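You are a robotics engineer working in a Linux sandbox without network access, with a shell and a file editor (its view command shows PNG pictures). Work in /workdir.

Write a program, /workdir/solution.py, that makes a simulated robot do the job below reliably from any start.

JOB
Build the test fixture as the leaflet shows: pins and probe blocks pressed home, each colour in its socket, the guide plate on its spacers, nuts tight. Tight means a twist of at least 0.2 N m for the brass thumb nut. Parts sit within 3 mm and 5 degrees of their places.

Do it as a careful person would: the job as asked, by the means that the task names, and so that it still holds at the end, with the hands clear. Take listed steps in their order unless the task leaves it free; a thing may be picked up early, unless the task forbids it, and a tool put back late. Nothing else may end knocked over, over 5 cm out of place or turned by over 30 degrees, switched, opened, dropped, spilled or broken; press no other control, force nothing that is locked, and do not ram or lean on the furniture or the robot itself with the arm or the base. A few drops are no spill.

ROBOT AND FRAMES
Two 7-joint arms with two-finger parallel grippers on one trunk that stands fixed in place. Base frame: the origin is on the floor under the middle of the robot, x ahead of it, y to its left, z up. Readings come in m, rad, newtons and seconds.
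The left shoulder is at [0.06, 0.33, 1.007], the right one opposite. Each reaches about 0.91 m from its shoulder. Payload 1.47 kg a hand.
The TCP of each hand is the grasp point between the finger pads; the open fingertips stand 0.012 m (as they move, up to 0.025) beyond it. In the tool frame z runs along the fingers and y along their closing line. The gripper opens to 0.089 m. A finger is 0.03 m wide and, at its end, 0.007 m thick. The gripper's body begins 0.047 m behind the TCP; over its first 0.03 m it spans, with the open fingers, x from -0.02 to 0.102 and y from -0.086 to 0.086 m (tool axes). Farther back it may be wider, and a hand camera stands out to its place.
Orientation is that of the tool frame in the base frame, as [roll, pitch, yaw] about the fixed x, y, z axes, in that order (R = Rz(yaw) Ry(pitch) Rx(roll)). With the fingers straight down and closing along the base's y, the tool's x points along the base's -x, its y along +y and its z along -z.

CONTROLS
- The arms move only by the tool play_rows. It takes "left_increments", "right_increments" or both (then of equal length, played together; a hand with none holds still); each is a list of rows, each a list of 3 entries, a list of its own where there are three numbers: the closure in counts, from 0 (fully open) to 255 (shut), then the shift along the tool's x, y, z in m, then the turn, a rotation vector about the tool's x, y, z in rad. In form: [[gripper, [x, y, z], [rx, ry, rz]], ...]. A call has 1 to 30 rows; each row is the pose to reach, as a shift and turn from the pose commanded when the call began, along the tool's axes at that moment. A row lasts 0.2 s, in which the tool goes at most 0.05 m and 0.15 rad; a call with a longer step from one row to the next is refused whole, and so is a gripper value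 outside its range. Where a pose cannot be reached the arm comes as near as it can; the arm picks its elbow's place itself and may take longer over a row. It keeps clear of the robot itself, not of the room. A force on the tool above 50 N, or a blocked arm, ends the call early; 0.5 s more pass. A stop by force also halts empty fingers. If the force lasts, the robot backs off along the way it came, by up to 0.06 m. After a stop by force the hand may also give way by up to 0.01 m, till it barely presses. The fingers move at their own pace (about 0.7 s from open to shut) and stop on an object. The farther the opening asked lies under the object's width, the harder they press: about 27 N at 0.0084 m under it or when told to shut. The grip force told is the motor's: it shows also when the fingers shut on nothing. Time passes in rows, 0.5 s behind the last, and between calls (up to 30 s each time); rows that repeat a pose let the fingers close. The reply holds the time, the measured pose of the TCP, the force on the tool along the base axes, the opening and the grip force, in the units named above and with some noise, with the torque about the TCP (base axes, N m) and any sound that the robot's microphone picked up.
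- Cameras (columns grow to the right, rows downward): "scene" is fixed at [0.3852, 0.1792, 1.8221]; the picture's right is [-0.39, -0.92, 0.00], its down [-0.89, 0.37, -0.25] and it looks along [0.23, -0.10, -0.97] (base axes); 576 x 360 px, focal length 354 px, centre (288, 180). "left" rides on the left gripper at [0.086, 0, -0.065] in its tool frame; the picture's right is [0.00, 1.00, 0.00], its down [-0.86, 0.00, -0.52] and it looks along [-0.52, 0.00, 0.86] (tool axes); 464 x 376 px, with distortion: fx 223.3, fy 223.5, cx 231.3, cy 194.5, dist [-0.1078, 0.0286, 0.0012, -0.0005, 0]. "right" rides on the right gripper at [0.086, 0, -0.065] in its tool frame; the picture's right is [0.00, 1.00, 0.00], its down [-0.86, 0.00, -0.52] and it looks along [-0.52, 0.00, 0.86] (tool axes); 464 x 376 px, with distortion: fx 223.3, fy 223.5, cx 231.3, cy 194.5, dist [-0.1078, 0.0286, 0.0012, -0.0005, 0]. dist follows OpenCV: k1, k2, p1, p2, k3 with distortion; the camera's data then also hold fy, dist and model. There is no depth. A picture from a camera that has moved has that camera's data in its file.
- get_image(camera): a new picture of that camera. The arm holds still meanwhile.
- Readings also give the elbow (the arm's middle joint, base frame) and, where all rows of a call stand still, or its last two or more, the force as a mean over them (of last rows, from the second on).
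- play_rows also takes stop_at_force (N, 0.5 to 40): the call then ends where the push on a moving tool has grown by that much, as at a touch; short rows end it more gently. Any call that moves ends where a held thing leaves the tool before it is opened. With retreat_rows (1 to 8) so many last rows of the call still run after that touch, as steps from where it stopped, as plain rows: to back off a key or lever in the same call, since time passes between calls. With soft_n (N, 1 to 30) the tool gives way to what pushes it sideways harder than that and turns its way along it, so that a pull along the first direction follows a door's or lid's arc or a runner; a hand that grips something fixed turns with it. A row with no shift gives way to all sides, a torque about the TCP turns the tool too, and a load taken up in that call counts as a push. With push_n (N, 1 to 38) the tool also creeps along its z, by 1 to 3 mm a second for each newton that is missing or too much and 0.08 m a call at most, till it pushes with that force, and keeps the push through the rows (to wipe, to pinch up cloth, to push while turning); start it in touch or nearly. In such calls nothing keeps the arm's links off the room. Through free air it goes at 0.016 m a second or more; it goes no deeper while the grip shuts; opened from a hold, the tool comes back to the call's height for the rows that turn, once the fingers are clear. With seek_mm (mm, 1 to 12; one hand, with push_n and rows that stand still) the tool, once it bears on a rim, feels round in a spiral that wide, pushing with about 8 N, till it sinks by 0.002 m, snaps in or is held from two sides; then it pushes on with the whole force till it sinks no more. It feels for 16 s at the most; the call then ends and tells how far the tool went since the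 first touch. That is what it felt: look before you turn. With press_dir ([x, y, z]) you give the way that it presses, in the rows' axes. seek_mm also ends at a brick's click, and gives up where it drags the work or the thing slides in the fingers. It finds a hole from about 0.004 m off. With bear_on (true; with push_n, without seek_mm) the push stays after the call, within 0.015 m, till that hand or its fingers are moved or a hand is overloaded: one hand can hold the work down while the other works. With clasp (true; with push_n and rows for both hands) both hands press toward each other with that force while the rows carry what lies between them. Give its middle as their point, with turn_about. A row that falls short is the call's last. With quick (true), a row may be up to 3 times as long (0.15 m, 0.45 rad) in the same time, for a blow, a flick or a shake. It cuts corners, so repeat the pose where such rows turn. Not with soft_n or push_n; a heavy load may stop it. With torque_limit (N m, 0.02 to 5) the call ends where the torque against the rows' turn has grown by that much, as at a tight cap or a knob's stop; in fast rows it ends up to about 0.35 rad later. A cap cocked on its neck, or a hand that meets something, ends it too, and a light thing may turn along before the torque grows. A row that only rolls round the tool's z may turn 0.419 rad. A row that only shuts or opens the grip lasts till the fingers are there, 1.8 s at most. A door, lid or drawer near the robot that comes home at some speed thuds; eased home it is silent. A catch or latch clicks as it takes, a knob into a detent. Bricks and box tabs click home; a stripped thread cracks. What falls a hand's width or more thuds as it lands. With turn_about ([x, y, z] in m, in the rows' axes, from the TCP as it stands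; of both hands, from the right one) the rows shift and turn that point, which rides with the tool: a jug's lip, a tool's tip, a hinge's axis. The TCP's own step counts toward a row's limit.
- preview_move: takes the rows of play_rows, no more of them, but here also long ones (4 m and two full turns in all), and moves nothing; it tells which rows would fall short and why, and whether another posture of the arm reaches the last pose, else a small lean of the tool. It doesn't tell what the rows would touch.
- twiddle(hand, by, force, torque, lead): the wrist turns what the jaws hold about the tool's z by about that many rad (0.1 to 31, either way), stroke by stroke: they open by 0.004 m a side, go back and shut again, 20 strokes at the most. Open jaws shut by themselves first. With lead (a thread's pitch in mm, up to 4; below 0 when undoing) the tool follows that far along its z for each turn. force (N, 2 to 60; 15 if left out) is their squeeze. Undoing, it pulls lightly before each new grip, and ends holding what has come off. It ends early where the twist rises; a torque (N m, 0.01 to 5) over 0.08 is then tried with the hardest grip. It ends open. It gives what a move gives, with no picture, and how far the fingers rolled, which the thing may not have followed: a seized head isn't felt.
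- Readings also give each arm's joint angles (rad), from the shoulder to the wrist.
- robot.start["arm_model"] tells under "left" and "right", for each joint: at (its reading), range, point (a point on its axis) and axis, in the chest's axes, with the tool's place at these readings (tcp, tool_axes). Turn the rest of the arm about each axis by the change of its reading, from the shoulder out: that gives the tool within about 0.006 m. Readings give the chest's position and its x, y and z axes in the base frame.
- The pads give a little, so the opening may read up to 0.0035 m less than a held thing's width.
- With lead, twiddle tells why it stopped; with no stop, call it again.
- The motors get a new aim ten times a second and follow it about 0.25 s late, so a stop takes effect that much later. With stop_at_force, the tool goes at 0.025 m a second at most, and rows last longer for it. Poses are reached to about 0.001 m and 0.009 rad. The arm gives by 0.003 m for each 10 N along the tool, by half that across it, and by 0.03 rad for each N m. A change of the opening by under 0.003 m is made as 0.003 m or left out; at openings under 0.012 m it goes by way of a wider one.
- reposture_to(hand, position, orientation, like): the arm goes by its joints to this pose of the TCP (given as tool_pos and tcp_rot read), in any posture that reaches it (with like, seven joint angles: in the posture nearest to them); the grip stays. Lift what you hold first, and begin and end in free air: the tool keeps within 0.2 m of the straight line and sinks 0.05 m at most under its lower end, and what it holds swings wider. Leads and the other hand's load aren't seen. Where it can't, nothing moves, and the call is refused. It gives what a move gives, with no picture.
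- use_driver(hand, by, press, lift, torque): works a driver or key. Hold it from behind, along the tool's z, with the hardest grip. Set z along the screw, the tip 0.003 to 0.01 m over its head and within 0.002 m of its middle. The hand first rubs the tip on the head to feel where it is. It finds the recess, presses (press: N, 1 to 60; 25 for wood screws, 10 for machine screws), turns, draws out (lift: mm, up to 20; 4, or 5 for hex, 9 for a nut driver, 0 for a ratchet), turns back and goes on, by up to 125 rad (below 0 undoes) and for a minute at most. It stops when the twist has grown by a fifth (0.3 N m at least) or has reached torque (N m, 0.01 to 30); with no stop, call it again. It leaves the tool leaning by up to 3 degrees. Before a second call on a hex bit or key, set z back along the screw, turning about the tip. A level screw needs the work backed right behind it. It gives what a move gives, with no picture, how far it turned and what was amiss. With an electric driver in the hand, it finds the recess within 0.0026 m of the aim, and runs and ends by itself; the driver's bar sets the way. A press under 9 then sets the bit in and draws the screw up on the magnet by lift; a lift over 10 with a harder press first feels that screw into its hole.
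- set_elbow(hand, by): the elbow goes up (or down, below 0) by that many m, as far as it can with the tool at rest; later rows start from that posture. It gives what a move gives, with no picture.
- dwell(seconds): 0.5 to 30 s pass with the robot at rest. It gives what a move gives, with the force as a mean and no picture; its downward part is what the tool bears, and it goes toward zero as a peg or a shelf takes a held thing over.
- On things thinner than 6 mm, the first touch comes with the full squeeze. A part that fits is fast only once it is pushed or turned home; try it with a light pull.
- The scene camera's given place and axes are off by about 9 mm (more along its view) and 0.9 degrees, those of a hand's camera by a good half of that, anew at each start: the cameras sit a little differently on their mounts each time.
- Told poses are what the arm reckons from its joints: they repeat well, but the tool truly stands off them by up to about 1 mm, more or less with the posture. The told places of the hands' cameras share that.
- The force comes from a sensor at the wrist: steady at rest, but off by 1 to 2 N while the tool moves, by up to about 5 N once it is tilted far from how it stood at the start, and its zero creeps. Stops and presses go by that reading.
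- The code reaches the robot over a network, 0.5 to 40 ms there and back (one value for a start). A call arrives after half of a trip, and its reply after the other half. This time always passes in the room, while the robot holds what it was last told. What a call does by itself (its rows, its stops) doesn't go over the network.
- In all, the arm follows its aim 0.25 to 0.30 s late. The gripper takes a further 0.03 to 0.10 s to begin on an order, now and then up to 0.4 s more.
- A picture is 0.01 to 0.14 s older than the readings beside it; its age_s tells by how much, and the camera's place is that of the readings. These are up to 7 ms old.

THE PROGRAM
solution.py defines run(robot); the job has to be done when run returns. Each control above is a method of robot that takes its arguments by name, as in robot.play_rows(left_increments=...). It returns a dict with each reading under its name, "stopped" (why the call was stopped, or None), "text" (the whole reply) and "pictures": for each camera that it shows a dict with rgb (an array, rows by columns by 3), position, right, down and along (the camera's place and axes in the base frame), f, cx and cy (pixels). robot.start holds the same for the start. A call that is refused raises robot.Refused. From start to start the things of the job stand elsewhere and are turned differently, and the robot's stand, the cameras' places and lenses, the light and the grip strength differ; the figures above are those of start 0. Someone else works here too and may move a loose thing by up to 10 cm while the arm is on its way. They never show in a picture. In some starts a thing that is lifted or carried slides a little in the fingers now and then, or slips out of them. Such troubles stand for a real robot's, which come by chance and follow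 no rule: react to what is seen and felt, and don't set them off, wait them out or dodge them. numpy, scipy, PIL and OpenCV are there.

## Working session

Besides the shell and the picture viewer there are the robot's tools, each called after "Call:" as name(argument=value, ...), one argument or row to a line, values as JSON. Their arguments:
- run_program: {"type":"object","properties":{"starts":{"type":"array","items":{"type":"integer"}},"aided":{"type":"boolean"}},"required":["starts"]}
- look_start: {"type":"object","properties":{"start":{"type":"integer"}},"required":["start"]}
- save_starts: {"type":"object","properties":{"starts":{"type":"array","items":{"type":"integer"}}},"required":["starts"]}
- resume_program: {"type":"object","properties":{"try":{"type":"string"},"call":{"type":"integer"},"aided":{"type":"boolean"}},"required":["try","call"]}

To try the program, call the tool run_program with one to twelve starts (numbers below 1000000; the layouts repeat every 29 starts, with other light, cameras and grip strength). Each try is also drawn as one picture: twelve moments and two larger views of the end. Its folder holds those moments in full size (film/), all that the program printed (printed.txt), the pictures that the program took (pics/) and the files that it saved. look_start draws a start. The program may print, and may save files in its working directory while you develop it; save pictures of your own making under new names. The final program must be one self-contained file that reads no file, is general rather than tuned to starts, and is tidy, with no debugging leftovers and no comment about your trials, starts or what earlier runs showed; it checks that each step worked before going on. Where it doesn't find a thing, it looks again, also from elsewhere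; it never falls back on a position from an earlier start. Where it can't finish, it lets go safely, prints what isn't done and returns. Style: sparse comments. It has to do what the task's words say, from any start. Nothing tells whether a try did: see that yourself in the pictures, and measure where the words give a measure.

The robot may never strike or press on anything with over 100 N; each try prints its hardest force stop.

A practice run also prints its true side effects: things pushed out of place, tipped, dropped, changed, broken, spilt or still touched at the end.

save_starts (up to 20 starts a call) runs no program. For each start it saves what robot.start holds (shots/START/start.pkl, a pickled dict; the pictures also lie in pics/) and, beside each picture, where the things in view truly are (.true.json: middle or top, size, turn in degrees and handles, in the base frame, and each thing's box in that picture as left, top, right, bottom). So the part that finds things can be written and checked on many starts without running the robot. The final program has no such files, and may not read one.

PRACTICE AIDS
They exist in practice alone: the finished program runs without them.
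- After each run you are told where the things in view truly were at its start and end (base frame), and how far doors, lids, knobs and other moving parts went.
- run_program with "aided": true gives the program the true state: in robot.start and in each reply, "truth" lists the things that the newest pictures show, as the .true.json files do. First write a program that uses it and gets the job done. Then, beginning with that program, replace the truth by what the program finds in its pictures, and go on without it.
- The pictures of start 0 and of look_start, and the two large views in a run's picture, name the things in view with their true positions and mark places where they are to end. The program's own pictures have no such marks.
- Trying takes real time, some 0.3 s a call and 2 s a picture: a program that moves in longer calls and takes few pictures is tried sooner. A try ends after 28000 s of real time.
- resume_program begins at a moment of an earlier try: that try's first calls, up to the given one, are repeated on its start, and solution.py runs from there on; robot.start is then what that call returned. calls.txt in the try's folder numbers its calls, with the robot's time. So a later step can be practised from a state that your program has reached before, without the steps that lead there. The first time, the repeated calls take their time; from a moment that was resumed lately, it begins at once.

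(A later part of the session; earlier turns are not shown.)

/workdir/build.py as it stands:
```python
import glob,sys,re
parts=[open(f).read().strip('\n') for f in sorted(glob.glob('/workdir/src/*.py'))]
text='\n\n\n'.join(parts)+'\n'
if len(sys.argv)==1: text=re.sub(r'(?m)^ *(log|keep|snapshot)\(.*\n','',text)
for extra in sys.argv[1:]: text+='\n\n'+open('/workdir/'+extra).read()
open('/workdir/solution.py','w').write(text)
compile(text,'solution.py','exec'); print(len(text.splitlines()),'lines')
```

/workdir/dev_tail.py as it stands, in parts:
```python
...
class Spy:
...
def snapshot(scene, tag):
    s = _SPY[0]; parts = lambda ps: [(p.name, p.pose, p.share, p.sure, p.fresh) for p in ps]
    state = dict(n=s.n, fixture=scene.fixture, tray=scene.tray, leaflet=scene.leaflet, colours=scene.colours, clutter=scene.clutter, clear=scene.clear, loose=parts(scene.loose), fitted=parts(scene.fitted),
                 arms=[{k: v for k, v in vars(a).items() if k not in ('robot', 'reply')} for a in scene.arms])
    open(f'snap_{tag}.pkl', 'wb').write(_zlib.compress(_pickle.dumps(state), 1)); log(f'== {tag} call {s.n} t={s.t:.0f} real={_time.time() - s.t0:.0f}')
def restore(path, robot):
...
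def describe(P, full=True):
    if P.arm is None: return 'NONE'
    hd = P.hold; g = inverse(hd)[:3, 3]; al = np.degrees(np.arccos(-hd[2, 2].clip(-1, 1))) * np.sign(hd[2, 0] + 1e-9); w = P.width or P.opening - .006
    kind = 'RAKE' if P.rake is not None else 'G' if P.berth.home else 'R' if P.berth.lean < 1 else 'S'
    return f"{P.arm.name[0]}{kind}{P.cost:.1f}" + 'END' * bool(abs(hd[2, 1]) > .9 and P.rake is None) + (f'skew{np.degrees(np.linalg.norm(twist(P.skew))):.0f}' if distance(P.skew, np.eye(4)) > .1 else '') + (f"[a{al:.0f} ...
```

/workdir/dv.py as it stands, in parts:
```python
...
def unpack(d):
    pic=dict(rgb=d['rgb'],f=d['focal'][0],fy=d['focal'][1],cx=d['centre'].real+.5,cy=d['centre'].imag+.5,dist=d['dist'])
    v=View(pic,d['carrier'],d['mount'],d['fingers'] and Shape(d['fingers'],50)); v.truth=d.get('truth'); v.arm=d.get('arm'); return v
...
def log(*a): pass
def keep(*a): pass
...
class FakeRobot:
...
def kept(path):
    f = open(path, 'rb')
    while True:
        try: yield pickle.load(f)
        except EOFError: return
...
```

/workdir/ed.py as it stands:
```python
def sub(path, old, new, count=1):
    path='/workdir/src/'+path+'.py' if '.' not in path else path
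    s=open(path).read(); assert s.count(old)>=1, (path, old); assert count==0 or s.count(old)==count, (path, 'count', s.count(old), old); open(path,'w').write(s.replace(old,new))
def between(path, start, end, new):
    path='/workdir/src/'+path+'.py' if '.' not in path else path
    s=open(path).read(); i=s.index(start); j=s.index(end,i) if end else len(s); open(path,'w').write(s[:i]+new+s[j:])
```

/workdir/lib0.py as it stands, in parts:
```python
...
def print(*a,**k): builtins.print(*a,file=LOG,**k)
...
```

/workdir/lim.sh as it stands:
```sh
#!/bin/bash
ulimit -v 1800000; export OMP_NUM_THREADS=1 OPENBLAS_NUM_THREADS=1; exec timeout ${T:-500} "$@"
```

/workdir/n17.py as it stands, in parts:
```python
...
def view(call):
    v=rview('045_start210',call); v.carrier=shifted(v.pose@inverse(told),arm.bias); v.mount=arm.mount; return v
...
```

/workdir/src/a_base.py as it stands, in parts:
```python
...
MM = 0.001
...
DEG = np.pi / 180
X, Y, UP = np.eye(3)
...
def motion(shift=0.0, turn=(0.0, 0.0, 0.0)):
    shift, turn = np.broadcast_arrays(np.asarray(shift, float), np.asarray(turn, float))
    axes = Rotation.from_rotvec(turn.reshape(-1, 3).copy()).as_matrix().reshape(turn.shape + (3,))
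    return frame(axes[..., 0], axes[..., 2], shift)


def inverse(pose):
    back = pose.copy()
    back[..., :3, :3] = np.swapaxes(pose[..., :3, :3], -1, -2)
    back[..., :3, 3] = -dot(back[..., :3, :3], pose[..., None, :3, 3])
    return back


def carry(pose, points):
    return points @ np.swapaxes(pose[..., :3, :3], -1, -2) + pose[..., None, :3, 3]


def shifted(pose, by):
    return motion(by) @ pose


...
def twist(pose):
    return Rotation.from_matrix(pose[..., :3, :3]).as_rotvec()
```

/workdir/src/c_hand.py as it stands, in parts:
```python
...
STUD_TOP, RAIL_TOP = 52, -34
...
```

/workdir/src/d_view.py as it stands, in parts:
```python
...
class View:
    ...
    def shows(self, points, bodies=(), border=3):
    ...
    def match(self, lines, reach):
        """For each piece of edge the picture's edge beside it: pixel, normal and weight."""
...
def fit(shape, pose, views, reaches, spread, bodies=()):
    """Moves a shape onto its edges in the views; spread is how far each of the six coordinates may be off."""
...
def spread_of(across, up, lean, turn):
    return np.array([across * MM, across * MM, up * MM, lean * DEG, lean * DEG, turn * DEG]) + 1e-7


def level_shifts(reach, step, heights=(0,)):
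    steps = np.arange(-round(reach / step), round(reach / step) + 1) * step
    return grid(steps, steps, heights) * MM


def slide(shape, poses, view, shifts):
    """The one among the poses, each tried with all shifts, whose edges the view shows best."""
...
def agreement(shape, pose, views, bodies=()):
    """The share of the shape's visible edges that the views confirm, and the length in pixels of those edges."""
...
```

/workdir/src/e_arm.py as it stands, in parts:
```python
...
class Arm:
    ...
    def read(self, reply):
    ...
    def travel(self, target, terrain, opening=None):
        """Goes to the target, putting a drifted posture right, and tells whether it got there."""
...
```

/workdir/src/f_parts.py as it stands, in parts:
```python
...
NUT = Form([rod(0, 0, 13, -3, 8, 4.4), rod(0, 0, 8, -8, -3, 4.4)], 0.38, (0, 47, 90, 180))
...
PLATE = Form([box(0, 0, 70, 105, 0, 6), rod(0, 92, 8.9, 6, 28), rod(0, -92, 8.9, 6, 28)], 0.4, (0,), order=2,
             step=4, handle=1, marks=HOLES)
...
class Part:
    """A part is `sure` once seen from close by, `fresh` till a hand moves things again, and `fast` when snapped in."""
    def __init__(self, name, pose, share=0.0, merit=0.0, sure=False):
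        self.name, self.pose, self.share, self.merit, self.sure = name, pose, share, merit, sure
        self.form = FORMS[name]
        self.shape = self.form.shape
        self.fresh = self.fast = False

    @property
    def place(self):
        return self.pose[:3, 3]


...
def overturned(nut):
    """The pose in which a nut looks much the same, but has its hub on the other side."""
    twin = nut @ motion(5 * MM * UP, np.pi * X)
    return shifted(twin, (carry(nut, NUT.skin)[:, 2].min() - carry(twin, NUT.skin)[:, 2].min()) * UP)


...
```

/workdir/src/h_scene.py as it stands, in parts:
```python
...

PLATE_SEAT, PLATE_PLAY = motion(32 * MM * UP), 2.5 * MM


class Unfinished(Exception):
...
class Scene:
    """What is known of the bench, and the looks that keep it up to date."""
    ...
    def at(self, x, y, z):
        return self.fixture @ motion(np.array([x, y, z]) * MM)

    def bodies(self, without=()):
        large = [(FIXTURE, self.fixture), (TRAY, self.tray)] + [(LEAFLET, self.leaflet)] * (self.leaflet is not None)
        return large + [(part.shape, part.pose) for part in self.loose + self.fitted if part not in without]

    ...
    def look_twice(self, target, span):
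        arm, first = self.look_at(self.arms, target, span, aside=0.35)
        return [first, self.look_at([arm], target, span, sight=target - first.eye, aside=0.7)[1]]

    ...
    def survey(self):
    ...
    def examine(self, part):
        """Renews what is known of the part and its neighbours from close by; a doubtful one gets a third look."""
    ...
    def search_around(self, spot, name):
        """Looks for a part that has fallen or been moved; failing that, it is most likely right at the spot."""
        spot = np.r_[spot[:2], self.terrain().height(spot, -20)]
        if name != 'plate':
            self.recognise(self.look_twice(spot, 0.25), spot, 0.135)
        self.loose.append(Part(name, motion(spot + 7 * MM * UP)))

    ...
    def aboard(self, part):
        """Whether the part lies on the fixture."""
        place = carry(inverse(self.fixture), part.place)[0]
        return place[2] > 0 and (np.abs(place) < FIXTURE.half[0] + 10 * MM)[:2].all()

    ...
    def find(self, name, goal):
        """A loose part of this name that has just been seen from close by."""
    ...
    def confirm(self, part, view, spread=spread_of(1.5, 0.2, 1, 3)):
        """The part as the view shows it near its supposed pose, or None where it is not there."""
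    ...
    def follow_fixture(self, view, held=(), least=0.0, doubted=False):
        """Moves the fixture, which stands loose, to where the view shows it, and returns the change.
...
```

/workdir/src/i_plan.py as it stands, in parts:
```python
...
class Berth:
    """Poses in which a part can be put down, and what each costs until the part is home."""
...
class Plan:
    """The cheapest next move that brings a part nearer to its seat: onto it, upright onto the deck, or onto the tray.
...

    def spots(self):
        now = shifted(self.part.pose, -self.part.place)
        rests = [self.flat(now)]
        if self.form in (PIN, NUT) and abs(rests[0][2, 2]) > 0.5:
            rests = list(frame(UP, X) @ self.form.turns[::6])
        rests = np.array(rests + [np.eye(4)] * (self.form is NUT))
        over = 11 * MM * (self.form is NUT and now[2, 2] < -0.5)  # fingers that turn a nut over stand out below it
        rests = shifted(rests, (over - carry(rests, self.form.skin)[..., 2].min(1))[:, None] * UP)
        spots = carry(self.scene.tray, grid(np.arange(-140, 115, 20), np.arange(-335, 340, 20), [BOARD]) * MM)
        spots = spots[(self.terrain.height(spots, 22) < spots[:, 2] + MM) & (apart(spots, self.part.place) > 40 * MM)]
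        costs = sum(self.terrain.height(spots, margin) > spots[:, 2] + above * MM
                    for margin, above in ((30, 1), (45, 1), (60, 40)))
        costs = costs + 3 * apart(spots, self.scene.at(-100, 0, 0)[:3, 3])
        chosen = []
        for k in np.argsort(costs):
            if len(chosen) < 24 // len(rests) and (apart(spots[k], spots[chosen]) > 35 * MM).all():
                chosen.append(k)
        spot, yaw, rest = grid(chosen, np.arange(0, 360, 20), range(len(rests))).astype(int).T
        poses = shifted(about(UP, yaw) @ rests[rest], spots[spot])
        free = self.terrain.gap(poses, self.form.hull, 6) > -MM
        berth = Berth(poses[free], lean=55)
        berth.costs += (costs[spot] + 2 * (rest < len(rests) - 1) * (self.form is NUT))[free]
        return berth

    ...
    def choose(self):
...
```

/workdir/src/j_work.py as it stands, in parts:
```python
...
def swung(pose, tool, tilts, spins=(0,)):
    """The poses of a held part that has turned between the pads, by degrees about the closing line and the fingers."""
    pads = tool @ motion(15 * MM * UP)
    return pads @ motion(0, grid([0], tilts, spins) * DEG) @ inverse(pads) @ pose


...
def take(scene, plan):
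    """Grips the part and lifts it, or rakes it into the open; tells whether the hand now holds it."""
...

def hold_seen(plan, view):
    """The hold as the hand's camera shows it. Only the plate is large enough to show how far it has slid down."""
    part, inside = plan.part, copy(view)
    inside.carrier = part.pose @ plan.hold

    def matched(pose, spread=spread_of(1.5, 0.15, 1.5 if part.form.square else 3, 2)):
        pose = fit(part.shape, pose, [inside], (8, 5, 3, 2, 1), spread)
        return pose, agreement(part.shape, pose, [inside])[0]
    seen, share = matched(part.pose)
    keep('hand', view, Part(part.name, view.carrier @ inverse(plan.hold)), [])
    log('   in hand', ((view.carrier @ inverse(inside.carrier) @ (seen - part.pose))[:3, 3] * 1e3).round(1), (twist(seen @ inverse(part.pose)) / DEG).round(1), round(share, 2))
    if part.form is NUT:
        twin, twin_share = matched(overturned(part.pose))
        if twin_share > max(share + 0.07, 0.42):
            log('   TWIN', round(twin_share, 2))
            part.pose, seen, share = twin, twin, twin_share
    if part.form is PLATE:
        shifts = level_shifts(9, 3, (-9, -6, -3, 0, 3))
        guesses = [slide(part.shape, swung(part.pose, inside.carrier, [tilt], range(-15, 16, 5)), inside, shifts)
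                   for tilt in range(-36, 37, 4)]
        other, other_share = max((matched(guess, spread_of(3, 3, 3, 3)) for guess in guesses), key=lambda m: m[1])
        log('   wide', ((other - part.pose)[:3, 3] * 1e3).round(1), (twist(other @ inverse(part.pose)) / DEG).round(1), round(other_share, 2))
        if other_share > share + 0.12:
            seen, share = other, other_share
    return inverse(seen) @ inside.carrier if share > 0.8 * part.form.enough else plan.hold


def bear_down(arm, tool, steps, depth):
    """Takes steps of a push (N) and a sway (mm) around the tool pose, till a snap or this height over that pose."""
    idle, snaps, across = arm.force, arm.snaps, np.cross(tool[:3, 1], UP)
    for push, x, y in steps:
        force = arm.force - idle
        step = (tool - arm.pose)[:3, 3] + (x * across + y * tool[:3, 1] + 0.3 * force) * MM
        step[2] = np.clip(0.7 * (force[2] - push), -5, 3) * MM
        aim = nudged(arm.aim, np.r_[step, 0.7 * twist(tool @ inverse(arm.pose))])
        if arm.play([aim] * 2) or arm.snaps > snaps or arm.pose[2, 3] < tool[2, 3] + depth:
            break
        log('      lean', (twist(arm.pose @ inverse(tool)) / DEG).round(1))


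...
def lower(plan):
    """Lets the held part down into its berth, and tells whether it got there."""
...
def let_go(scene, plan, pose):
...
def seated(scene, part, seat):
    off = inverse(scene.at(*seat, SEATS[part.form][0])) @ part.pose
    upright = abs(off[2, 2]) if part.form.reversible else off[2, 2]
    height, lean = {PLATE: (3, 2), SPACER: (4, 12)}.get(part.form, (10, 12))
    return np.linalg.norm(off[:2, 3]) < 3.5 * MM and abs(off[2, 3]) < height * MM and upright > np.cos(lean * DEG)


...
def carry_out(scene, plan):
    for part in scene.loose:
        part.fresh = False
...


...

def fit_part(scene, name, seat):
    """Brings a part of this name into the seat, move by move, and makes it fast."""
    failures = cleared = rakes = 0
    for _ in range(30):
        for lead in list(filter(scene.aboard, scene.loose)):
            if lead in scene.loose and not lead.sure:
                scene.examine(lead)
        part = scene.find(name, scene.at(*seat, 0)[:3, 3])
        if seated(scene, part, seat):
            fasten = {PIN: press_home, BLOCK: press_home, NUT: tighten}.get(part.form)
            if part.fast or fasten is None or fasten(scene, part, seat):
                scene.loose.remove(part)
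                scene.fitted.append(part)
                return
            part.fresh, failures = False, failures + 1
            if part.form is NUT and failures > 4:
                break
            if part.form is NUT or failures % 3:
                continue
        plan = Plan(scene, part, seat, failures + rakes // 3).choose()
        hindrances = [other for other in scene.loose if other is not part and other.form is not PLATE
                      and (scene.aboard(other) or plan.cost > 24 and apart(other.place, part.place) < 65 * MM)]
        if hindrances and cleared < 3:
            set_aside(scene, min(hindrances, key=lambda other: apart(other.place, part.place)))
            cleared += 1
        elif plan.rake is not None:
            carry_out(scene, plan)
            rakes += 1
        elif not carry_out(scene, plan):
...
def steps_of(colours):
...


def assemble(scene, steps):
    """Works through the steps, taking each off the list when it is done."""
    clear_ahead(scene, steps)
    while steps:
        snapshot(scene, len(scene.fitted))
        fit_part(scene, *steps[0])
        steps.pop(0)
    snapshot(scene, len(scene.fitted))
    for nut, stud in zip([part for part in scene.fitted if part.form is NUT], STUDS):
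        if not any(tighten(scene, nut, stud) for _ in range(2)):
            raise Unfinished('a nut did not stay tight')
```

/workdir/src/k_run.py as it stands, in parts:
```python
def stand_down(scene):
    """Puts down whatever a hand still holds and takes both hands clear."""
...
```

```bash
cd /workdir && cat > e8.py <<'E'
from ed import *
s=open('src/j_work.py').read()
a=s.index('def hold_seen'); b=s.index('def bear_down')
s=s[:a]+'''def hold_seen(plan, view):
    """The hold as the hand's camera shows it. Only the plate is large enough to show how far it has slid down."""
    part, inside = plan.part, copy(view)
    inside.carrier = part.pose @ plan.hold
    guesses, spread = [part.pose], spread_of(1.5, 0.15, 1.5 if part.form.square else 3, 2)
    if part.form is PLATE:
        shifts, spread = level_shifts(9, 3, (-9, -6, -3, 0, 3)), spread_of(3, 3, 3, 3)
        guesses += [slide(part.shape, swung(part.pose, inside.carrier, [tilt], range(-15, 16, 5)), inside, shifts)
                    for tilt in range(-36, 37, 4)]

    def matched(pose):
        pose = fit(part.shape, pose, [inside], (8, 5, 3, 2, 1), spread)
        return pose, agreement(part.shape, pose, [inside])[0]
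    seen, share = max(map(matched, guesses), key=lambda match: match[1])
    keep('hand', view, Part(part.name, view.carrier @ inverse(plan.hold)), [])
    log('   in hand', ((view.carrier @ inverse(inside.carrier) @ (seen - part.pose))[:3, 3] * 1e3).round(1), (twist(seen @ inverse(part.pose)) / DEG).round(1), round(share, 2))
    if part.form is NUT:
        twin, twin_share = matched(overturned(part.pose))
        if twin_share > max(share + 0.07, 0.42):
            log('   TWIN', round(twin_share, 2))
            part.pose, seen, share = twin, twin, twin_share
    return inverse(seen) @ inside.carrier if share > 0.8 * part.form.enough else plan.hold


'''+s[b:]
open('src/j_work.py','w').write(s)
sub('h_scene','''PLATE_SEAT, PLATE_PLAY = motion(32 * MM * UP), 2.5 * MM
''','''PLATE_SEAT, PLATE_PLAY = motion(32 * MM * UP), 2.5 * MM
PLATE_REST = motion(np.array([55, 256.5, RAIL_TOP]) * MM)
''')
sub('i_plan','''    def spots(self):
''','''    def spots(self):
        if self.form is PLATE:
            return Berth(self.scene.tray @ PLATE_REST @ self.turns, lean=30)
''')
sub('f_parts','''        self.fresh = self.fast = False
''','''        self.fresh, self.fast, self.seat = False, False, None
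''')
sub('j_work','''def fit_part(scene, name, seat):
    """Brings a part of this name into the seat, move by move, and makes it fast."""
''','''def knocked_out(scene):
    """Looks over the fitted parts, and returns the steps of those that have left their seats."""
    views, steps = scene.look_twice(scene.fixture[:3, 3], 0.22), []
    scene.follow_fixture(views[0])
    for part in [part for part in scene.fitted if not all(scene.confirm(part, view) for view in views)]:
        scene.fitted.remove(part)
        scene.loose.append(part)
        scene.examine(part)
        same = [other for other in scene.loose if other.name == part.name and seated(scene, other, part.seat)]
        scene.loose = [other for other in scene.loose if other not in same]
        if same:
            scene.fitted.append(part)
        else:
            steps.append((part.name, part.seat))
    log('>> knocked out', steps)
    if steps:
        scene.search_around(scene.fixture[:3, 3], 'unknown')
    return steps


def fit_part(scene, name, seat):
    """Brings a part of this name into the seat, move by move, and makes it fast.

    Returns the steps to be done first instead, where the plate has fallen on the fixture and undone them.
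    """
''')
sub('j_work','''                scene.fitted.append(part)
                return
''','''                scene.fitted.append(part)
                part.seat = seat
                return []
''')
sub('j_work','''        plan = Plan(scene, part, seat, failures + rakes // 3).choose()
''','''        if part.form is PLATE and scene.aboard(part) and failures < 6:
            failures += 1
            undone = carry_out(scene, Plan(scene, part, None, failures - 1).choose()) and knocked_out(scene)
            if undone:
                return undone
            continue
        plan = Plan(scene, part, seat, failures + rakes // 3).choose()
''')
sub('j_work','''        fit_part(scene, *steps[0])
        steps.pop(0)
''','''        undone = fit_part(scene, *steps[0])
        steps[:] = undone + steps if undone else steps[1:]
''')
E
python3 e8.py
cat > n20.py <<'E'
from dv import *
for run in sorted(glob.glob('runs/044_start*')):
    sc=restore(run+'/snap_15.pkl',FakeRobot()); n=pickle.loads(_zlib.decompress(open(run+'/snap_15.pkl','rb').read()))['n'] if 0 else None
    ds=[d for d in kept(run+'/kept.pkl') if d['tag']=='confirm' and d['name']=='spacer']
    v=unpack(ds[-1]['view']); out=[]
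    for p in sc.fitted:
        b=sc.bodies([p]); vis=v.shows(carry(p.pose,p.form.hull),b).mean(); r=sc.confirm(p,v)
        out.append(p.name[0]+('-' if vis<.25 else 'X' if r is None else f'{r.share:.2f}'))
    print(run,np.linalg.norm(v.eye-sc.fixture[:3,3]).round(2),out)
    pl=[p for p in sc.loose if p.form is PLATE][0]
    print('   ',(inverse(sc.tray)@pl.pose)[:3,3]*1e3)
    for pose in (sc.at(15,5,52),sc.at(20,-2,42)@motion(0,np.array([0,-7,3])*DEG)):
        pl.pose=pose; t=time.time(); P=Plan(sc,pl,None).choose(); print('   ',describe(P),round(time.time()-t,1))
E
./lim.sh python3 n20.py
```

```text
runs/044_start150 0.22 ['p0.34', 'p0.34', 'b0.60', 'b-', 'b0.45', 'r0.50', 'r0.45', 'r0.49', 'y0.55', 'y0.48', 'y0.37', 's-', 's0.64', 's0.58', 's0.60']
    [ 55.09 255.63 -33.73]
    rR0.4[a15 x-4 d-11] 1.2
    rR0.8[a-20 x10 d-10] 0.9
runs/044_start153 0.25 ['p-', 'p0.27', 'b0.46', 'b-', 'b0.37', 'r-', 'r0.33', 'r-', 'y-', 'y-', 'y0.43', 's-', 's0.63', 's-', 's0.68']
    [ 55.15 255.93 -33.37]
    lR0.8[a0 x-0 d-8] 0.7
    lR0.8[a0 x-0 d-8] 0.7
runs/044_start156 0.22 ['p0.41', 'p-', 'b-', 'b0.49', 'b-', 'r0.57', 'r-', 'r0.43', 'y0.45', 'y-', 'y-', 's0.40', 's-', 's-', 's0.52']
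    [ 55.13 256.15 -34.1 ]
    rR1.0[a20 x-6 d-12] 0.8
    lR1.0[a10 x-3 d-10] 0.8
runs/044_start160 0.18 ['p0.37', 'p-', 'b0.42', 'b0.64', 'b0.53', 'r0.35', 'r0.60', 'r0.58', 'y0.54', 'y0.56', 'y0.79', 's-', 's0.51', 's-', 's0.68']
    [ 54.92 256.29 -34.25]
    lR0.1[a0 x-0 d-8] 0.8
    lR0.1[a0 x-0 d-8] 0.7
runs/044_start163 0.23 ['p0.42', 'p-', 'b-', 'b0.48', 'b-', 'r0.55', 'r-', 'r0.47', 'y0.50', 'y-', 'y-', 's0.47', 's-', 's-', 's0.54']
    [ 55.03 255.95 -33.61]
    lR0.8[a0 x-0 d-8] 0.8
    lR0.8[a0 x-0 d-8] 0.8
runs/044_start167 0.2 ['p0.44', 'p0.30', 'b0.58', 'b0.54', 'b0.49', 'r0.47', 'r0.53', 'r0.41', 'y0.47', 'y0.39', 'y0.50', 's-', 's-', 's-', 's0.41']
    [ 55.21 255.9  -33.76]
    lR0.8[a0 x-0 d-8] 0.8
    lR0.8[a0 x-0 d-8] 0.8
```

```bash
cd /workdir && cat > e9.py <<'E'
from ed import *
sub('j_work','''            failures += 1
            undone = carry_out(scene, Plan(scene, part, None, failures - 1).choose()) and knocked_out(scene)
            if undone:
                return undone
            continue
''','''            carry_out(scene, Plan(scene, part, None, failures).choose())
            failures, fallen = failures + 1, True
            continue
        undone, fallen = fallen and not scene.aboard(part) and knocked_out(scene), False
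        if undone:
            return undone
''')
sub('j_work','''    failures = cleared = rakes = 0
''','''    failures, cleared, rakes, fallen = 0, 0, 0, False
''')
E
python3 e9.py; for r in runs/044_start*; do grep -A14 "^>> plan plate" $r/log.txt | grep -v "^  #" | cut -c1-150; grep -A40 "^>> plan plate" $r/log.txt | grep -E "fixture|lowered|pressed|moved" | head -5; done; cat dev_run.py dev_stress.py dev_drop.py
```

```text
>> plan plate [ 55. 256. -34.] lG0.8[a0 x4 d-8]
   confirm plate [-0.3 -0.  -0.2] [-0.1 -0.1  0. ] 0.8
   approach off [-0.4 -0.1 -0.2]
   fixture [ 0.  -0.5  0.1] [-0.   -0.    0.11] 0.77 590
   lowered 0.7 [0.4 0.3]
   pressed 0.7 [0.4 0.3] 0
>> plan plate [ 55. 256. -34.] lG0.8[a0 x4 d-8]
   confirm plate [ 0.1 -0.2  0.2] [-0.2  0.1 -0.1] 0.83
   approach off [ 0.3 -0.  -0.5]
   fixture [ 1.1 -0.2 -0. ] [0.   0.   0.03] 0.8 608
   lowered 0.5 [0.4 0.5]
   pressed 0.5 [0.4 0.5] 0
>> plan plate [ 55. 256. -34.] lG1.4[a10 x-3 d-10]
   confirm plate [ 0.1  0.1 -0.2] [-0.1 -0.   0. ] 0.86
   approach off [-0.1 -0.4 -0.2]
   fixture [0.8 0.8 0. ] [-0.   -0.   -0.06] 0.61 326
   lowered 1.6 [0.8 0.2]
   pressed 1.6 [0.8 0.2] 0
>> plan plate [ 55. 256. -34.] lG0.1[a0 x4 d-8]
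   confirm plate [-0.1  0.5 -0.1] [-0.4 -0.1 -0. ] 0.86
   approach off [ 0.5 -0.3  0. ]
   in hand [ 0.9  1.  -0.2] [ 0.6 -0.7  0.4] 0.69
   fixture [ 0.4  0.8 -0. ] [-0.    0.   -0.29] 0.76 598
   lowered 1.0 [0.3 0.6]
   pressed 1.0 [0.3 0.6] 0
>> plan plate [ 55. 257. -34.] lG0.8[a0 x4 d-8]
   confirm plate [-0.5 -0.4  0.2] [-0.2 -0.2 -0.1] 0.86
   approach off [ 0.9  0.7 -0.4]
   fixture [-0.5  0.6 -0. ] [ 0.   -0.    0.06] 0.75 585
   lowered 1.3 [-0.6  0.4]
   pressed 1.3 [-0.6  0.4] 0
>> plan plate [ 55. 256. -34.] lG0.8[a0 x4 d-8]
   confirm plate [-0.   0.  -0.1] [-0.2 -0.  -0.1] 0.84
   approach off [-0.  -0.4  1.6]
   fixture [-0.5  0.4 -0. ] [-0.    0.   -0.05] 0.79 594
   lowered 1.1 [-0.2  0.2]
   pressed 1.1 [-0.2  0.2] 0
_run = run
def run(robot):
    spy = Spy(robot); _run(spy)
    print('t', round(spy.t), 'real', round(_time.time() - spy.t0), 'cpu', round(_time.process_time()))
def run(robot):
    spy = Spy(robot); scene = Scene(spy)
    P = [t for t in robot.start['truth'] if 'plate' in t['name']][0]
    scene.fixture = scene.tray = motion(np.r_[np.array(P['centre'][:2]) - [.055, .2563], .804]); scene.plate = scene.at(*PLATE_REST)
    scene.leaflet = scene.at(215, -80, -7) @ motion(0, -LEAFLET_LEAN * Y)
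    small = [t for t in robot.start['truth'] if t['name'].split()[-1] in ('pin', 'block', 'spacer', 'nut')]
    scene.loose = [Part('nut', motion(np.array(t['centre']) + [0, 0, .006])) for t in small]
    for arm in sorted(scene.arms, key=lambda a: -a.side * a.pose[1, 3]): scene.park(arm)
    T = scene.terrain(); rnd = np.random.default_rng(1); bad = 0; worst = 0
    def go(arm, pose, tag):
        nonlocal bad, worst
        scene.use(arm); t0 = spy.t
        rows = np.array(arm.route(pose, T)); sp, sw, be, sn = arm.posture(rows)
        ok = arm.travel(pose, T); bad += not ok; worst = max(worst, abs(arm.joints[2]))
        log('>>', tag, arm.name, 'ok' if ok else 'FAILED', f'{spy.t - t0:.0f}s', 'model', np.round(arm.posture(pose), 2), 'q', arm.joints.round(1), f'route: spare {sp.min():.3f} swivel {sw.max():.2f} bend {be.min():.2f} strain {arm.strain(rows).max():.1f}')
    for k, t in enumerate([small[i] for i in rnd.permutation(len(small))][:10]):
        c = np.array(t['centre'])
        _, pose, arm = min([(*a.vantage(c, .14, T, apart=.35), a) for a in scene.arms], key=lambda o: o[0] + 1.5 * o[2].parked)
        go(arm, pose, 'look')
        for _ in range(200):
            yaw = rnd.uniform(-3.14, 3.14); pose = shifted(leaning(slanted(np.array(rnd.choice([10, 20, 30]) * DEG), np.array(yaw + np.pi)), yaw), c + [0, 0, .07])
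            if arm.strain(pose) < 1: go(arm, pose, 'pick'); break
        az = arm.side * -rnd.uniform(60, 90) * DEG
        go(arm, shifted(leaning(slanted(np.array(75 * DEG), np.array(az)), az + np.pi), scene.at(-arm.side * 18, arm.side * 88, 90)[:3, 3]), 'site')
        go(arm, arm.vantage(scene.at(-arm.side * 18, arm.side * 88, 16)[:3, 3], .14, T, apart=.35)[1], 'look')
        if k == 5: arm.unwind(T, None); log('>> unwound', arm.joints)
    print('failed', bad, 'worst q3', worst, 't', spy.t)
def run(robot):
    spy = Spy(robot); scene = Scene(spy); scene.survey()
    share = (abs(hash(tuple(robot.start['left_tool_pos']))) % 1000) / 1000
    share = 0.25 + 0.75 * share
    plain = Arm.play; state = {'n': 0}
    def play(self, poses, grips=None, **options):
        if len(self.load) and len(poses) > 6 and state['n'] < 2:
            state['n'] += 1
            k = int(len(poses) * (share if state['n'] == 1 else 1.25 - share)) or 1
            plain(self, poses[:k], **options)
            log('   TEST DROP', k, len(poses), ((self.pose - scene.fixture)[:3, 3] * 1e3).round())
            plain(self, [self.aim], [0.05]); plain(self, [shifted(self.aim, 30 * MM * UP)] * 2); plain(self, [self.aim], [0.008])
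            return 'dropped'
        return plain(self, poses, grips, **options)
    Arm.play = play
    try:
        SEATS[PLATE] = (24, 28, 8, 16)
        snapshot(scene, 0)
        for k in range(4):
            part = scene.find('plate', scene.at(0, 0, 0)[:3, 3])
            log('   FOUND', ((part.pose - scene.fixture)[:3, 3] * 1e3).round(1), (twist(part.pose) / DEG).round(1), [t for t in spy.truth or [] if 'plate' in t['name']])
            if carry_out(scene, Plan(scene, part, (0, 0), k // 2).choose()): break
        for arm in scene.arms: scene.park(arm)
    except Exception as e:
        log(_tb.format_exc()); print('FAILED', repr(e)[:200])
```

```bash
cd /workdir && python3 build.py && awk 'length>120{print FILENAME": "FNR}' solution.py; python3 -m pyflakes solution.py 2>&1 | head; python3 -c "import solution; print('ok')"; grep -nE "log\(|keep\(|snapshot|_tb" solution.py; diff final_045.py solution.py; cp solution.py final_048.py; cp -r src src_bak_048
```

```text
2088 lines
python3.13: No module named pyflakes
ok
700:        cost = self.strain(poses) + 6 * np.log(far) + 20 * (angle(rays, unit(sight)) - aside) ** 2
755c755
<         self.fresh = self.fast = False
---
>         self.fresh, self.fast, self.seat = False, False, None
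1059a1060
> PLATE_REST = motion(np.array([55, 256.5, RAIL_TOP]) * MM)
1376c1377,1378
<     pitch, across, deep = grid(np.r_[-180:180:10, -15, -5, 5, 15], np.arange(-12, 13, 4), np.r_[-5:8:1.5, 9, 12]).T
---
>     depths = np.r_[-5:8:1.5, 9, 12, [3] * (by == 'ends')]
>     pitch, across, deep = grid(np.r_[-180:180:10, -15, -5, 5, 15], np.arange(-12, 13, 4), depths).T
1449a1452,1454
>     def flat(self, now):
>         return min(levelled(now) @ self.form.turns, key=lambda pose: distance(pose, now))
> 
1450a1456,1457
>         if self.form is PLATE:
>             return Berth(self.scene.tray @ PLATE_REST @ self.turns, lean=30)
1452c1459
<         rests = [min(levelled(now) @ self.form.turns, key=lambda pose: distance(pose, now))]
---
>         rests = [self.flat(now)]
1553,1554c1560,1561
<     def consider_rakes(self):
<         """A sweep of the shut fingertips against the top of a part that is hemmed in, to push it into the open."""
---
>     def consider_rakes(self, depth, extra):
>         """A sweep of the shut fingertips, this far under the top of a hemmed-in part, that pushes it into the open."""
1556c1563
<         level = skin[:, 2].max() - 3 * MM
---
>         level = skin[:, 2].max() - depth
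1563c1570
<         costs = np.minimum(self.onward(ends) + 40 * length, 20 + 80 * (afar - afar.min()))
---
>         costs = np.minimum(self.onward(ends) + 40 * length, 20 + 150 * (afar - afar.min()))
1565c1572
<         costs += sum(terrain.height(ends[:, :3, 3], margin) > level - 6 * MM for margin in (15, 22))
---
>         costs += sum(terrain.height(ends[:, :3, 3], margin) > level + depth - 9 * MM for margin in (15, 22))
1580c1587
<         for arm, taking in self.takings(starts, (10 + costs + np.abs(pitch[:, None]) / 30).ravel()).items():
---
>         for arm, taking in self.takings(starts, (extra + costs + np.abs(pitch[:, None]) / 30).ravel()).items():
1599c1606
<     def choose(self):
---
>     def consider_grips(self):
1607a1615,1622
> 
>     def choose(self):
>         self.consider_grips()
>         if self.cost > 20 and self.form is not PLATE:
>             rest = self.terrain.rested(self.flat(self.part.pose), self.form.skin)
>             if not self.arm and distance(rest, self.part.pose) < 1 and abs(rest - self.part.pose)[2, 3] < 3 * MM:
>                 self.part.pose = rest
>                 self.consider_grips()
1610c1625,1626
<             self.consider_rakes()
---
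>             self.consider_rakes(7 * MM, 9)
>             self.consider_rakes(3 * MM, 12)
1649a1666,1677
> def swung(pose, tool, tilts, spins=(0,)):
>     """The poses of a held part that has turned between the pads, by degrees about the closing line and the fingers."""
>     pads = tool @ motion(15 * MM * UP)
>     return pads @ motion(0, grid([0], tilts, spins) * DEG) @ inverse(pads) @ pose
> 
> 
> def grasp(plan, hold):
>     """Notes the hold and the room that the load needs; the plate would reach far down if it turned in the fingers."""
>     poses = swung(inverse(hold), SQUARELY, (0, -25, 25) if plan.form is PLATE else [0])
>     plan.hold, plan.arm.load = hold, carry(poses, plan.form.hull).reshape(-1, 3)
> 
> 
1663,1664c1691
<                 plan.hold = plan.hold @ motion(slip)
<                 arm.load = carry(inverse(plan.hold), part.form.hull)
---
>                 grasp(plan, plan.hold @ motion(slip))
1675c1702
<     """The hold as the hand's camera shows it, given the height at which the part was gripped."""
---
>     """The hold as the hand's camera shows it. Only the plate is large enough to show how far it has slid down."""
1677a1705,1709
>     guesses, spread = [part.pose], spread_of(1.5, 0.15, 1.5 if part.form.square else 3, 2)
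>     if part.form is PLATE:
>         shifts, spread = level_shifts(9, 3, (-9, -6, -3, 0, 3)), spread_of(3, 3, 3, 3)
>         guesses += [slide(part.shape, swung(part.pose, inside.carrier, [tilt], range(-15, 16, 5)), inside, shifts)
>                     for tilt in range(-36, 37, 4)]
1680d1711
<         spread = spread_of(1.5, 0.15, 1.5 if part.form.square else 3, 2)
1683c1714
<     seen, share = matched(part.pose)
---
>     seen, share = max(map(matched, guesses), key=lambda match: match[1])
1780,1781c1811,1812
<         above = shifted(plan.target @ plan.hold, (plan.berth.sink + 12 * MM) * UP)
<         arrived = holding(plan) and arm.travel(above, plan.terrain)
---
>         height = plan.berth.sink + (HOVER if plan.form is PLATE else 12 * MM)
>         arrived = holding(plan) and arm.travel(shifted(plan.target @ plan.hold, height * UP), plan.terrain)
1785,1786c1816
<         plan.hold = hold_seen(plan, view)
<         arm.load = carry(inverse(plan.hold), part.form.hull)
---
>         grasp(plan, hold_seen(plan, view))
1800c1830
<             withdraw(arm, plan.berth.sink + 12 * MM)
---
>             withdraw(arm, height)
1803c1833
<         if not revised.arm and distance(planned, tool) > 3:
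---
>         if not revised.arm and distance(planned, tool) > (1 if plan.form is PLATE else 3):
1952a1983,2001
> def knocked_out(scene):
>     """Looks over the fitted parts, and returns the steps of those that have left their seats."""
>     views, steps = scene.look_twice(scene.fixture[:3, 3], 0.22), []
>     scene.follow_fixture(views[0])
>     for part in [part for part in scene.fitted if not all(scene.confirm(part, view) for view in views)]:
>         scene.fitted.remove(part)
>         scene.loose.append(part)
>         scene.examine(part)
>         same = [other for other in scene.loose if other.name == part.name and seated(scene, other, part.seat)]
>         scene.loose = [other for other in scene.loose if other not in same]
>         if same:
>             scene.fitted.append(part)
>         else:
>             steps.append((part.name, part.seat))
>     if steps:
>         scene.search_around(scene.fixture[:3, 3], 'unknown')
>     return steps
> 
> 
1954,1956c2003,2008
<     """Brings a part of this name into the seat, move by move, and makes it fast."""
<     failures = cleared = 0
<     for _ in range(18):
---
>     """Brings a part of this name into the seat, move by move, and makes it fast.
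> 
>     Returns the steps to be done first instead, where the plate has fallen on the fixture and undone them.
>     """
>     failures, cleared, rakes, fallen = 0, 0, 0, False
>     for _ in range(30):
1966c2018,2019
<                 return
---
>                 part.seat = seat
>                 return []
1972c2025,2032
<         plan = Plan(scene, part, seat, failures).choose()
---
>         if part.form is PLATE and scene.aboard(part) and failures < 6:
>             carry_out(scene, Plan(scene, part, None, failures).choose())
>             failures, fallen = failures + 1, True
>             continue
>         undone, fallen = fallen and not scene.aboard(part) and knocked_out(scene), False
>         if undone:
>             return undone
>         plan = Plan(scene, part, seat, failures + rakes // 3).choose()
1977a2038,2040
>         elif plan.rake is not None:
>             carry_out(scene, plan)
>             rakes += 1
1979c2042
<             scene.mishaps += [part.place] * (plan.rake is None)
---
>             scene.mishaps.append(part.place)
1995,1996c2058,2059
<         fit_part(scene, *steps[0])
<         steps.pop(0)
---
>         undone = fit_part(scene, *steps[0])
>         steps[:] = undone + steps if undone else steps[1:]
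```

```bash
cd /workdir && cat > dev_x2.py <<'E'
def run(robot):
    spy = Spy(robot); scene = Scene(spy); scene.survey()
    steps = steps_of(scene.colours)
    far = [p for p in scene.loose if p.name == 'pin' and p.place[0] - scene.fixture[0, 3] > .12 and abs(p.place[1] - scene.fixture[1, 3]) < .03]
    try:
        if far:
            plain = Plan.grips
            Plan.grips = lambda self: plain(self)[:-1]
            scene.loose = [p for p in scene.loose if p.name != 'pin' or p is far[0]]
            print('rake test', fit_part(scene, *steps[0]))
        else:
            for step in [steps[2]] + steps[11:15]:
                fit_part(scene, *step)
            ghost = Part(steps[5][0], scene.at(*steps[5][1], 16), 0.5, 0, True); ghost.seat = steps[5][1]; scene.fitted.append(ghost)
            snapshot(scene, 0)
            part = scene.find('plate', scene.at(0, 0, 0)[:3, 3])
            plan = Plan(scene, part, (0, 0)).choose()
            if take(scene, plan):
                dx = 14 if scene.fixture[1, 3] > -0.05 else 22
                plan.berth, plan.target = Berth(plan.target[None]), shifted(plan.target, [dx * MM, 3 * MM, 21 * MM])
                plan.arm.travel(shifted(plan.target @ plan.hold, 20 * MM * UP), plan.terrain)
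                lower(plan); let_go(scene, plan, plan.target)
            log('>> ASKEW NOW')
            todo = steps[15:16]
            while todo:
                undone = fit_part(scene, *todo[0]); print('undone', undone)
                todo[:] = undone + todo if undone else todo[1:]
    except Exception as e:
        log(_tb.format_exc()); print('FAILED', repr(e)[:200])
    stand_down(scene)
    print('t', round(spy.t), 'real', round(_time.time() - spy.t0))
E
python3 build.py dev_tail.py dev_x2.py
```

```text
2209 lines
```

Call:
run_program(
  starts=[297,290,300],
  aided=true,
)

```text
start 297: the program ran to its end; ended at 256 s after 157 calls; force stops 0; side effects: none; picture: runs/048_start297/film.png
truly, at the start (base frame, m): green guide plate middle [0.75, 0.186, 0.784], turned -90.0 degrees; white spacer middle [0.601, 0.243, 0.774], turned 27.0 degrees; white spacer middle [0.593, 0.2, 0.774], turned 8.0 degrees; white spacer middle [0.584, -0.083, 0.774], turned -166.0 degrees; white spacer middle [0.526, 0.081, 0.774], turned -61.0 degrees; blue probe block middle [0.815, -0.337, 0.767], turned 51.0 degrees; red probe block middle [0.731, -0.458, 0.759], turned 48.0 degrees; blue probe block middle [0.621, -0.266, 0.767], turned -165.0 degrees; yellow probe block middle [0.494, -0.026, 0.759], turned 174.0 degrees; blue probe block middle [0.636, -0.412, 0.767], turned -64.0 degrees; red probe block middle [0.819, -0.295, 0.767], turned 58.0 degrees; red probe block middle [0.776, -0.41, 0.767], turned -18.0 degrees; yellow probe block middle [0.57, -0.365, 0.767], turned 82.0 degrees; yellow probe block middle [0.612, -0.211, 0.767], turned -118.0 degrees; tooling pin middle [0.81, -0.395, 0.765], turned 101.0 degrees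; brass thumb nut middle [0.572, 0.016, 0.766], turned -130.0 degrees
truly, at the end (base frame, m): green guide plate middle [0.75, 0.186, 0.784], turned -90.0 degrees; white spacer middle [0.601, 0.243, 0.774], turned 27.0 degrees; white spacer middle [0.584, -0.083, 0.774], turned -166.0 degrees; blue probe block middle [0.815, -0.337, 0.767], turned 51.0 degrees; red probe block middle [0.731, -0.458, 0.759], turned 48.0 degrees; blue probe block middle [0.621, -0.266, 0.767], turned -165.0 degrees; yellow probe block middle [0.494, -0.026, 0.759], turned 174.0 degrees; blue probe block middle [0.636, -0.412, 0.767], turned -63.0 degrees; red probe block middle [0.819, -0.295, 0.767], turned 60.0 degrees; red probe block middle [0.776, -0.41, 0.767], turned -17.0 degrees; yellow probe block middle [0.57, -0.365, 0.767], turned 81.0 degrees; yellow probe block middle [0.612, -0.211, 0.767], turned -118.0 degrees; tooling pin middle [0.715, -0.001, 0.828], turned 83.0 degrees; tooling pin middle [0.81, -0.394, 0.765], turned 81.0 degrees; brass thumb nut middle [0.572, 0.016, 0.766], turned -130.0 degrees; brass thumb nut middle [0.5, 0.141, 0.758], turned 166.0 degrees
rake test []
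t 256 real 523

start 290: the program ran to its end; ended at 618 s after 385 calls; force stops 0; side effects: none; picture: runs/048_start290/film.png
truly, at the start (base frame, m): green guide plate middle [0.75, 0.286, 0.784], turned -90.0 degrees; white spacer middle [0.655, 0.219, 0.774], turned -85.0 degrees; white spacer middle [0.629, 0.18, 0.774], turned -101.0 degrees; white spacer middle [0.499, 0.257, 0.766], turned 84.0 degrees; white spacer middle [0.627, 0.421, 0.766], turned -10.0 degrees; blue probe block middle [0.504, -0.057, 0.761], turned 130.0 degrees; red probe block middle [0.819, 0.095, 0.767], turned 129.0 degrees; blue probe block middle [0.634, -0.229, 0.767], turned -102.0 degrees; yellow probe block middle [0.808, -0.292, 0.767], turned 15.0 degrees; blue probe block middle [0.546, -0.251, 0.767], turned -20.0 degrees; red probe block middle [0.75, -0.327, 0.767], turned -80.0 degrees; red probe block middle [0.57, -0.354, 0.762], turned -75.0 degrees; yellow probe block middle [0.541, 0.019, 0.767], turned -54.0 degrees; yellow probe block middle [0.696, -0.116, 0.767], turned -29.0 degrees; tooling pin middle [0.686, -0.144, 0.765], turned 68.0 degrees; tooling pin middle [0.621, -0.189, 0.765], turned 13.0 degrees
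truly, at the end (base frame, m): green guide plate middle [0.695, 0.03, 0.85], turned -90.0 degrees; blue probe block middle [0.504, -0.057, 0.761], turned 129.0 degrees; red probe block middle [0.819, 0.095, 0.767], turned 130.0 degrees; blue probe block middle [0.734, 0.072, 0.825], turned -90.0 degrees; yellow probe block middle [0.808, -0.292, 0.767], turned 14.0 degrees; blue probe block middle [0.546, -0.251, 0.767], turned -21.0 degrees; red probe block middle [0.734, 0.03, 0.825], turned -91.0 degrees; red probe block middle [0.57, -0.354, 0.762], turned -78.0 degrees; yellow probe block middle [0.541, 0.019, 0.767], turned -54.0 degrees; yellow probe block middle [0.696, -0.116, 0.767], turned -30.0 degrees; tooling pin middle [0.686, -0.144, 0.765], turned 68.0 degrees; tooling pin middle [0.584, -0.124, 0.765], turned -169.0 degrees; brass thumb nut middle [0.566, 0.414, 0.758], turned 153.0 degrees; brass thumb nut middle [0.553, 0.139, 0.766], turned -85.0 degrees; brass thumb nut middle [0.501, 0.301, 0.761], turned -113.0 degrees; brass thumb nut middle [0.855, 0.312, 0.758], turned -165.0 degrees
undone [('red block', (40, 0))]
undone []
undone []
t 618 real 961

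start 300: the program ran to its end; ended at 623 s after 399 calls; force stops 0; side effects: none; picture: runs/048_start300/film.png
truly, at the start (base frame, m): green guide plate middle [0.65, 0.236, 0.784], turned -90.0 degrees; white spacer middle [0.509, 0.122, 0.774], turned 78.0 degrees; white spacer middle [0.42, 0.091, 0.774], turned 27.0 degrees; white spacer middle [0.425, 0.302, 0.774], turned -135.0 degrees; white spacer middle [0.462, -0.176, 0.774], turned -148.0 degrees; blue probe block middle [0.734, -0.273, 0.767], turned 172.0 degrees; red probe block middle [0.584, -0.401, 0.761], turned -25.0 degrees; blue probe block middle [0.634, -0.37, 0.767], turned 128.0 degrees; yellow probe block middle [0.405, -0.214, 0.761], turned -178.0 degrees; blue probe block middle [0.73, -0.135, 0.767], turned -3.0 degrees; red probe block middle [0.716, -0.335, 0.767], turned -74.0 degrees; red probe block middle [0.452, -0.33, 0.767], turned 175.0 degrees; yellow probe block middle [0.394, 0.0, 0.759], turned -164.0 degrees; yellow probe block middle [0.405, -0.1, 0.763], turned -154.0 degrees; tooling pin middle [0.465, -0.111, 0.765], turned 81.0 degrees; tooling pin middle [0.523, -0.166, 0.765], turned 74.0 degrees
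truly, at the end (base frame, m): green guide plate middle [0.594, -0.02, 0.85], turned -90.0 degrees; white spacer middle [0.652, 0.072, 0.82], turned -135.0 degrees; white spacer middle [0.652, -0.112, 0.82], turned -150.0 degrees; blue probe block middle [0.734, -0.273, 0.767], turned 176.0 degrees; red probe block middle [0.584, -0.401, 0.761], turned -25.0 degrees; blue probe block middle [0.634, -0.37, 0.767], turned 129.0 degrees; yellow probe block middle [0.405, -0.214, 0.761], turned -178.0 degrees; blue probe block middle [0.635, 0.022, 0.824], turned -1.0 degrees; red probe block middle [0.634, -0.02, 0.825], turned -90.0 degrees; red probe block middle [0.452, -0.33, 0.767], turned 175.0 degrees; yellow probe block middle [0.394, 0.0, 0.759], turned -164.0 degrees; yellow probe block middle [0.405, -0.1, 0.763], turned -155.0 degrees; tooling pin middle [0.465, -0.111, 0.765], turned 81.0 degrees; tooling pin middle [0.523, -0.166, 0.765], turned 74.0 degrees; brass thumb nut middle [0.468, 0.345, 0.766], turned 149.0 degrees; brass thumb nut middle [0.506, 0.276, 0.766], turned -147.0 degrees
undone [('red block', (40, 0))]
undone []
undone []
t 623 real 967
```

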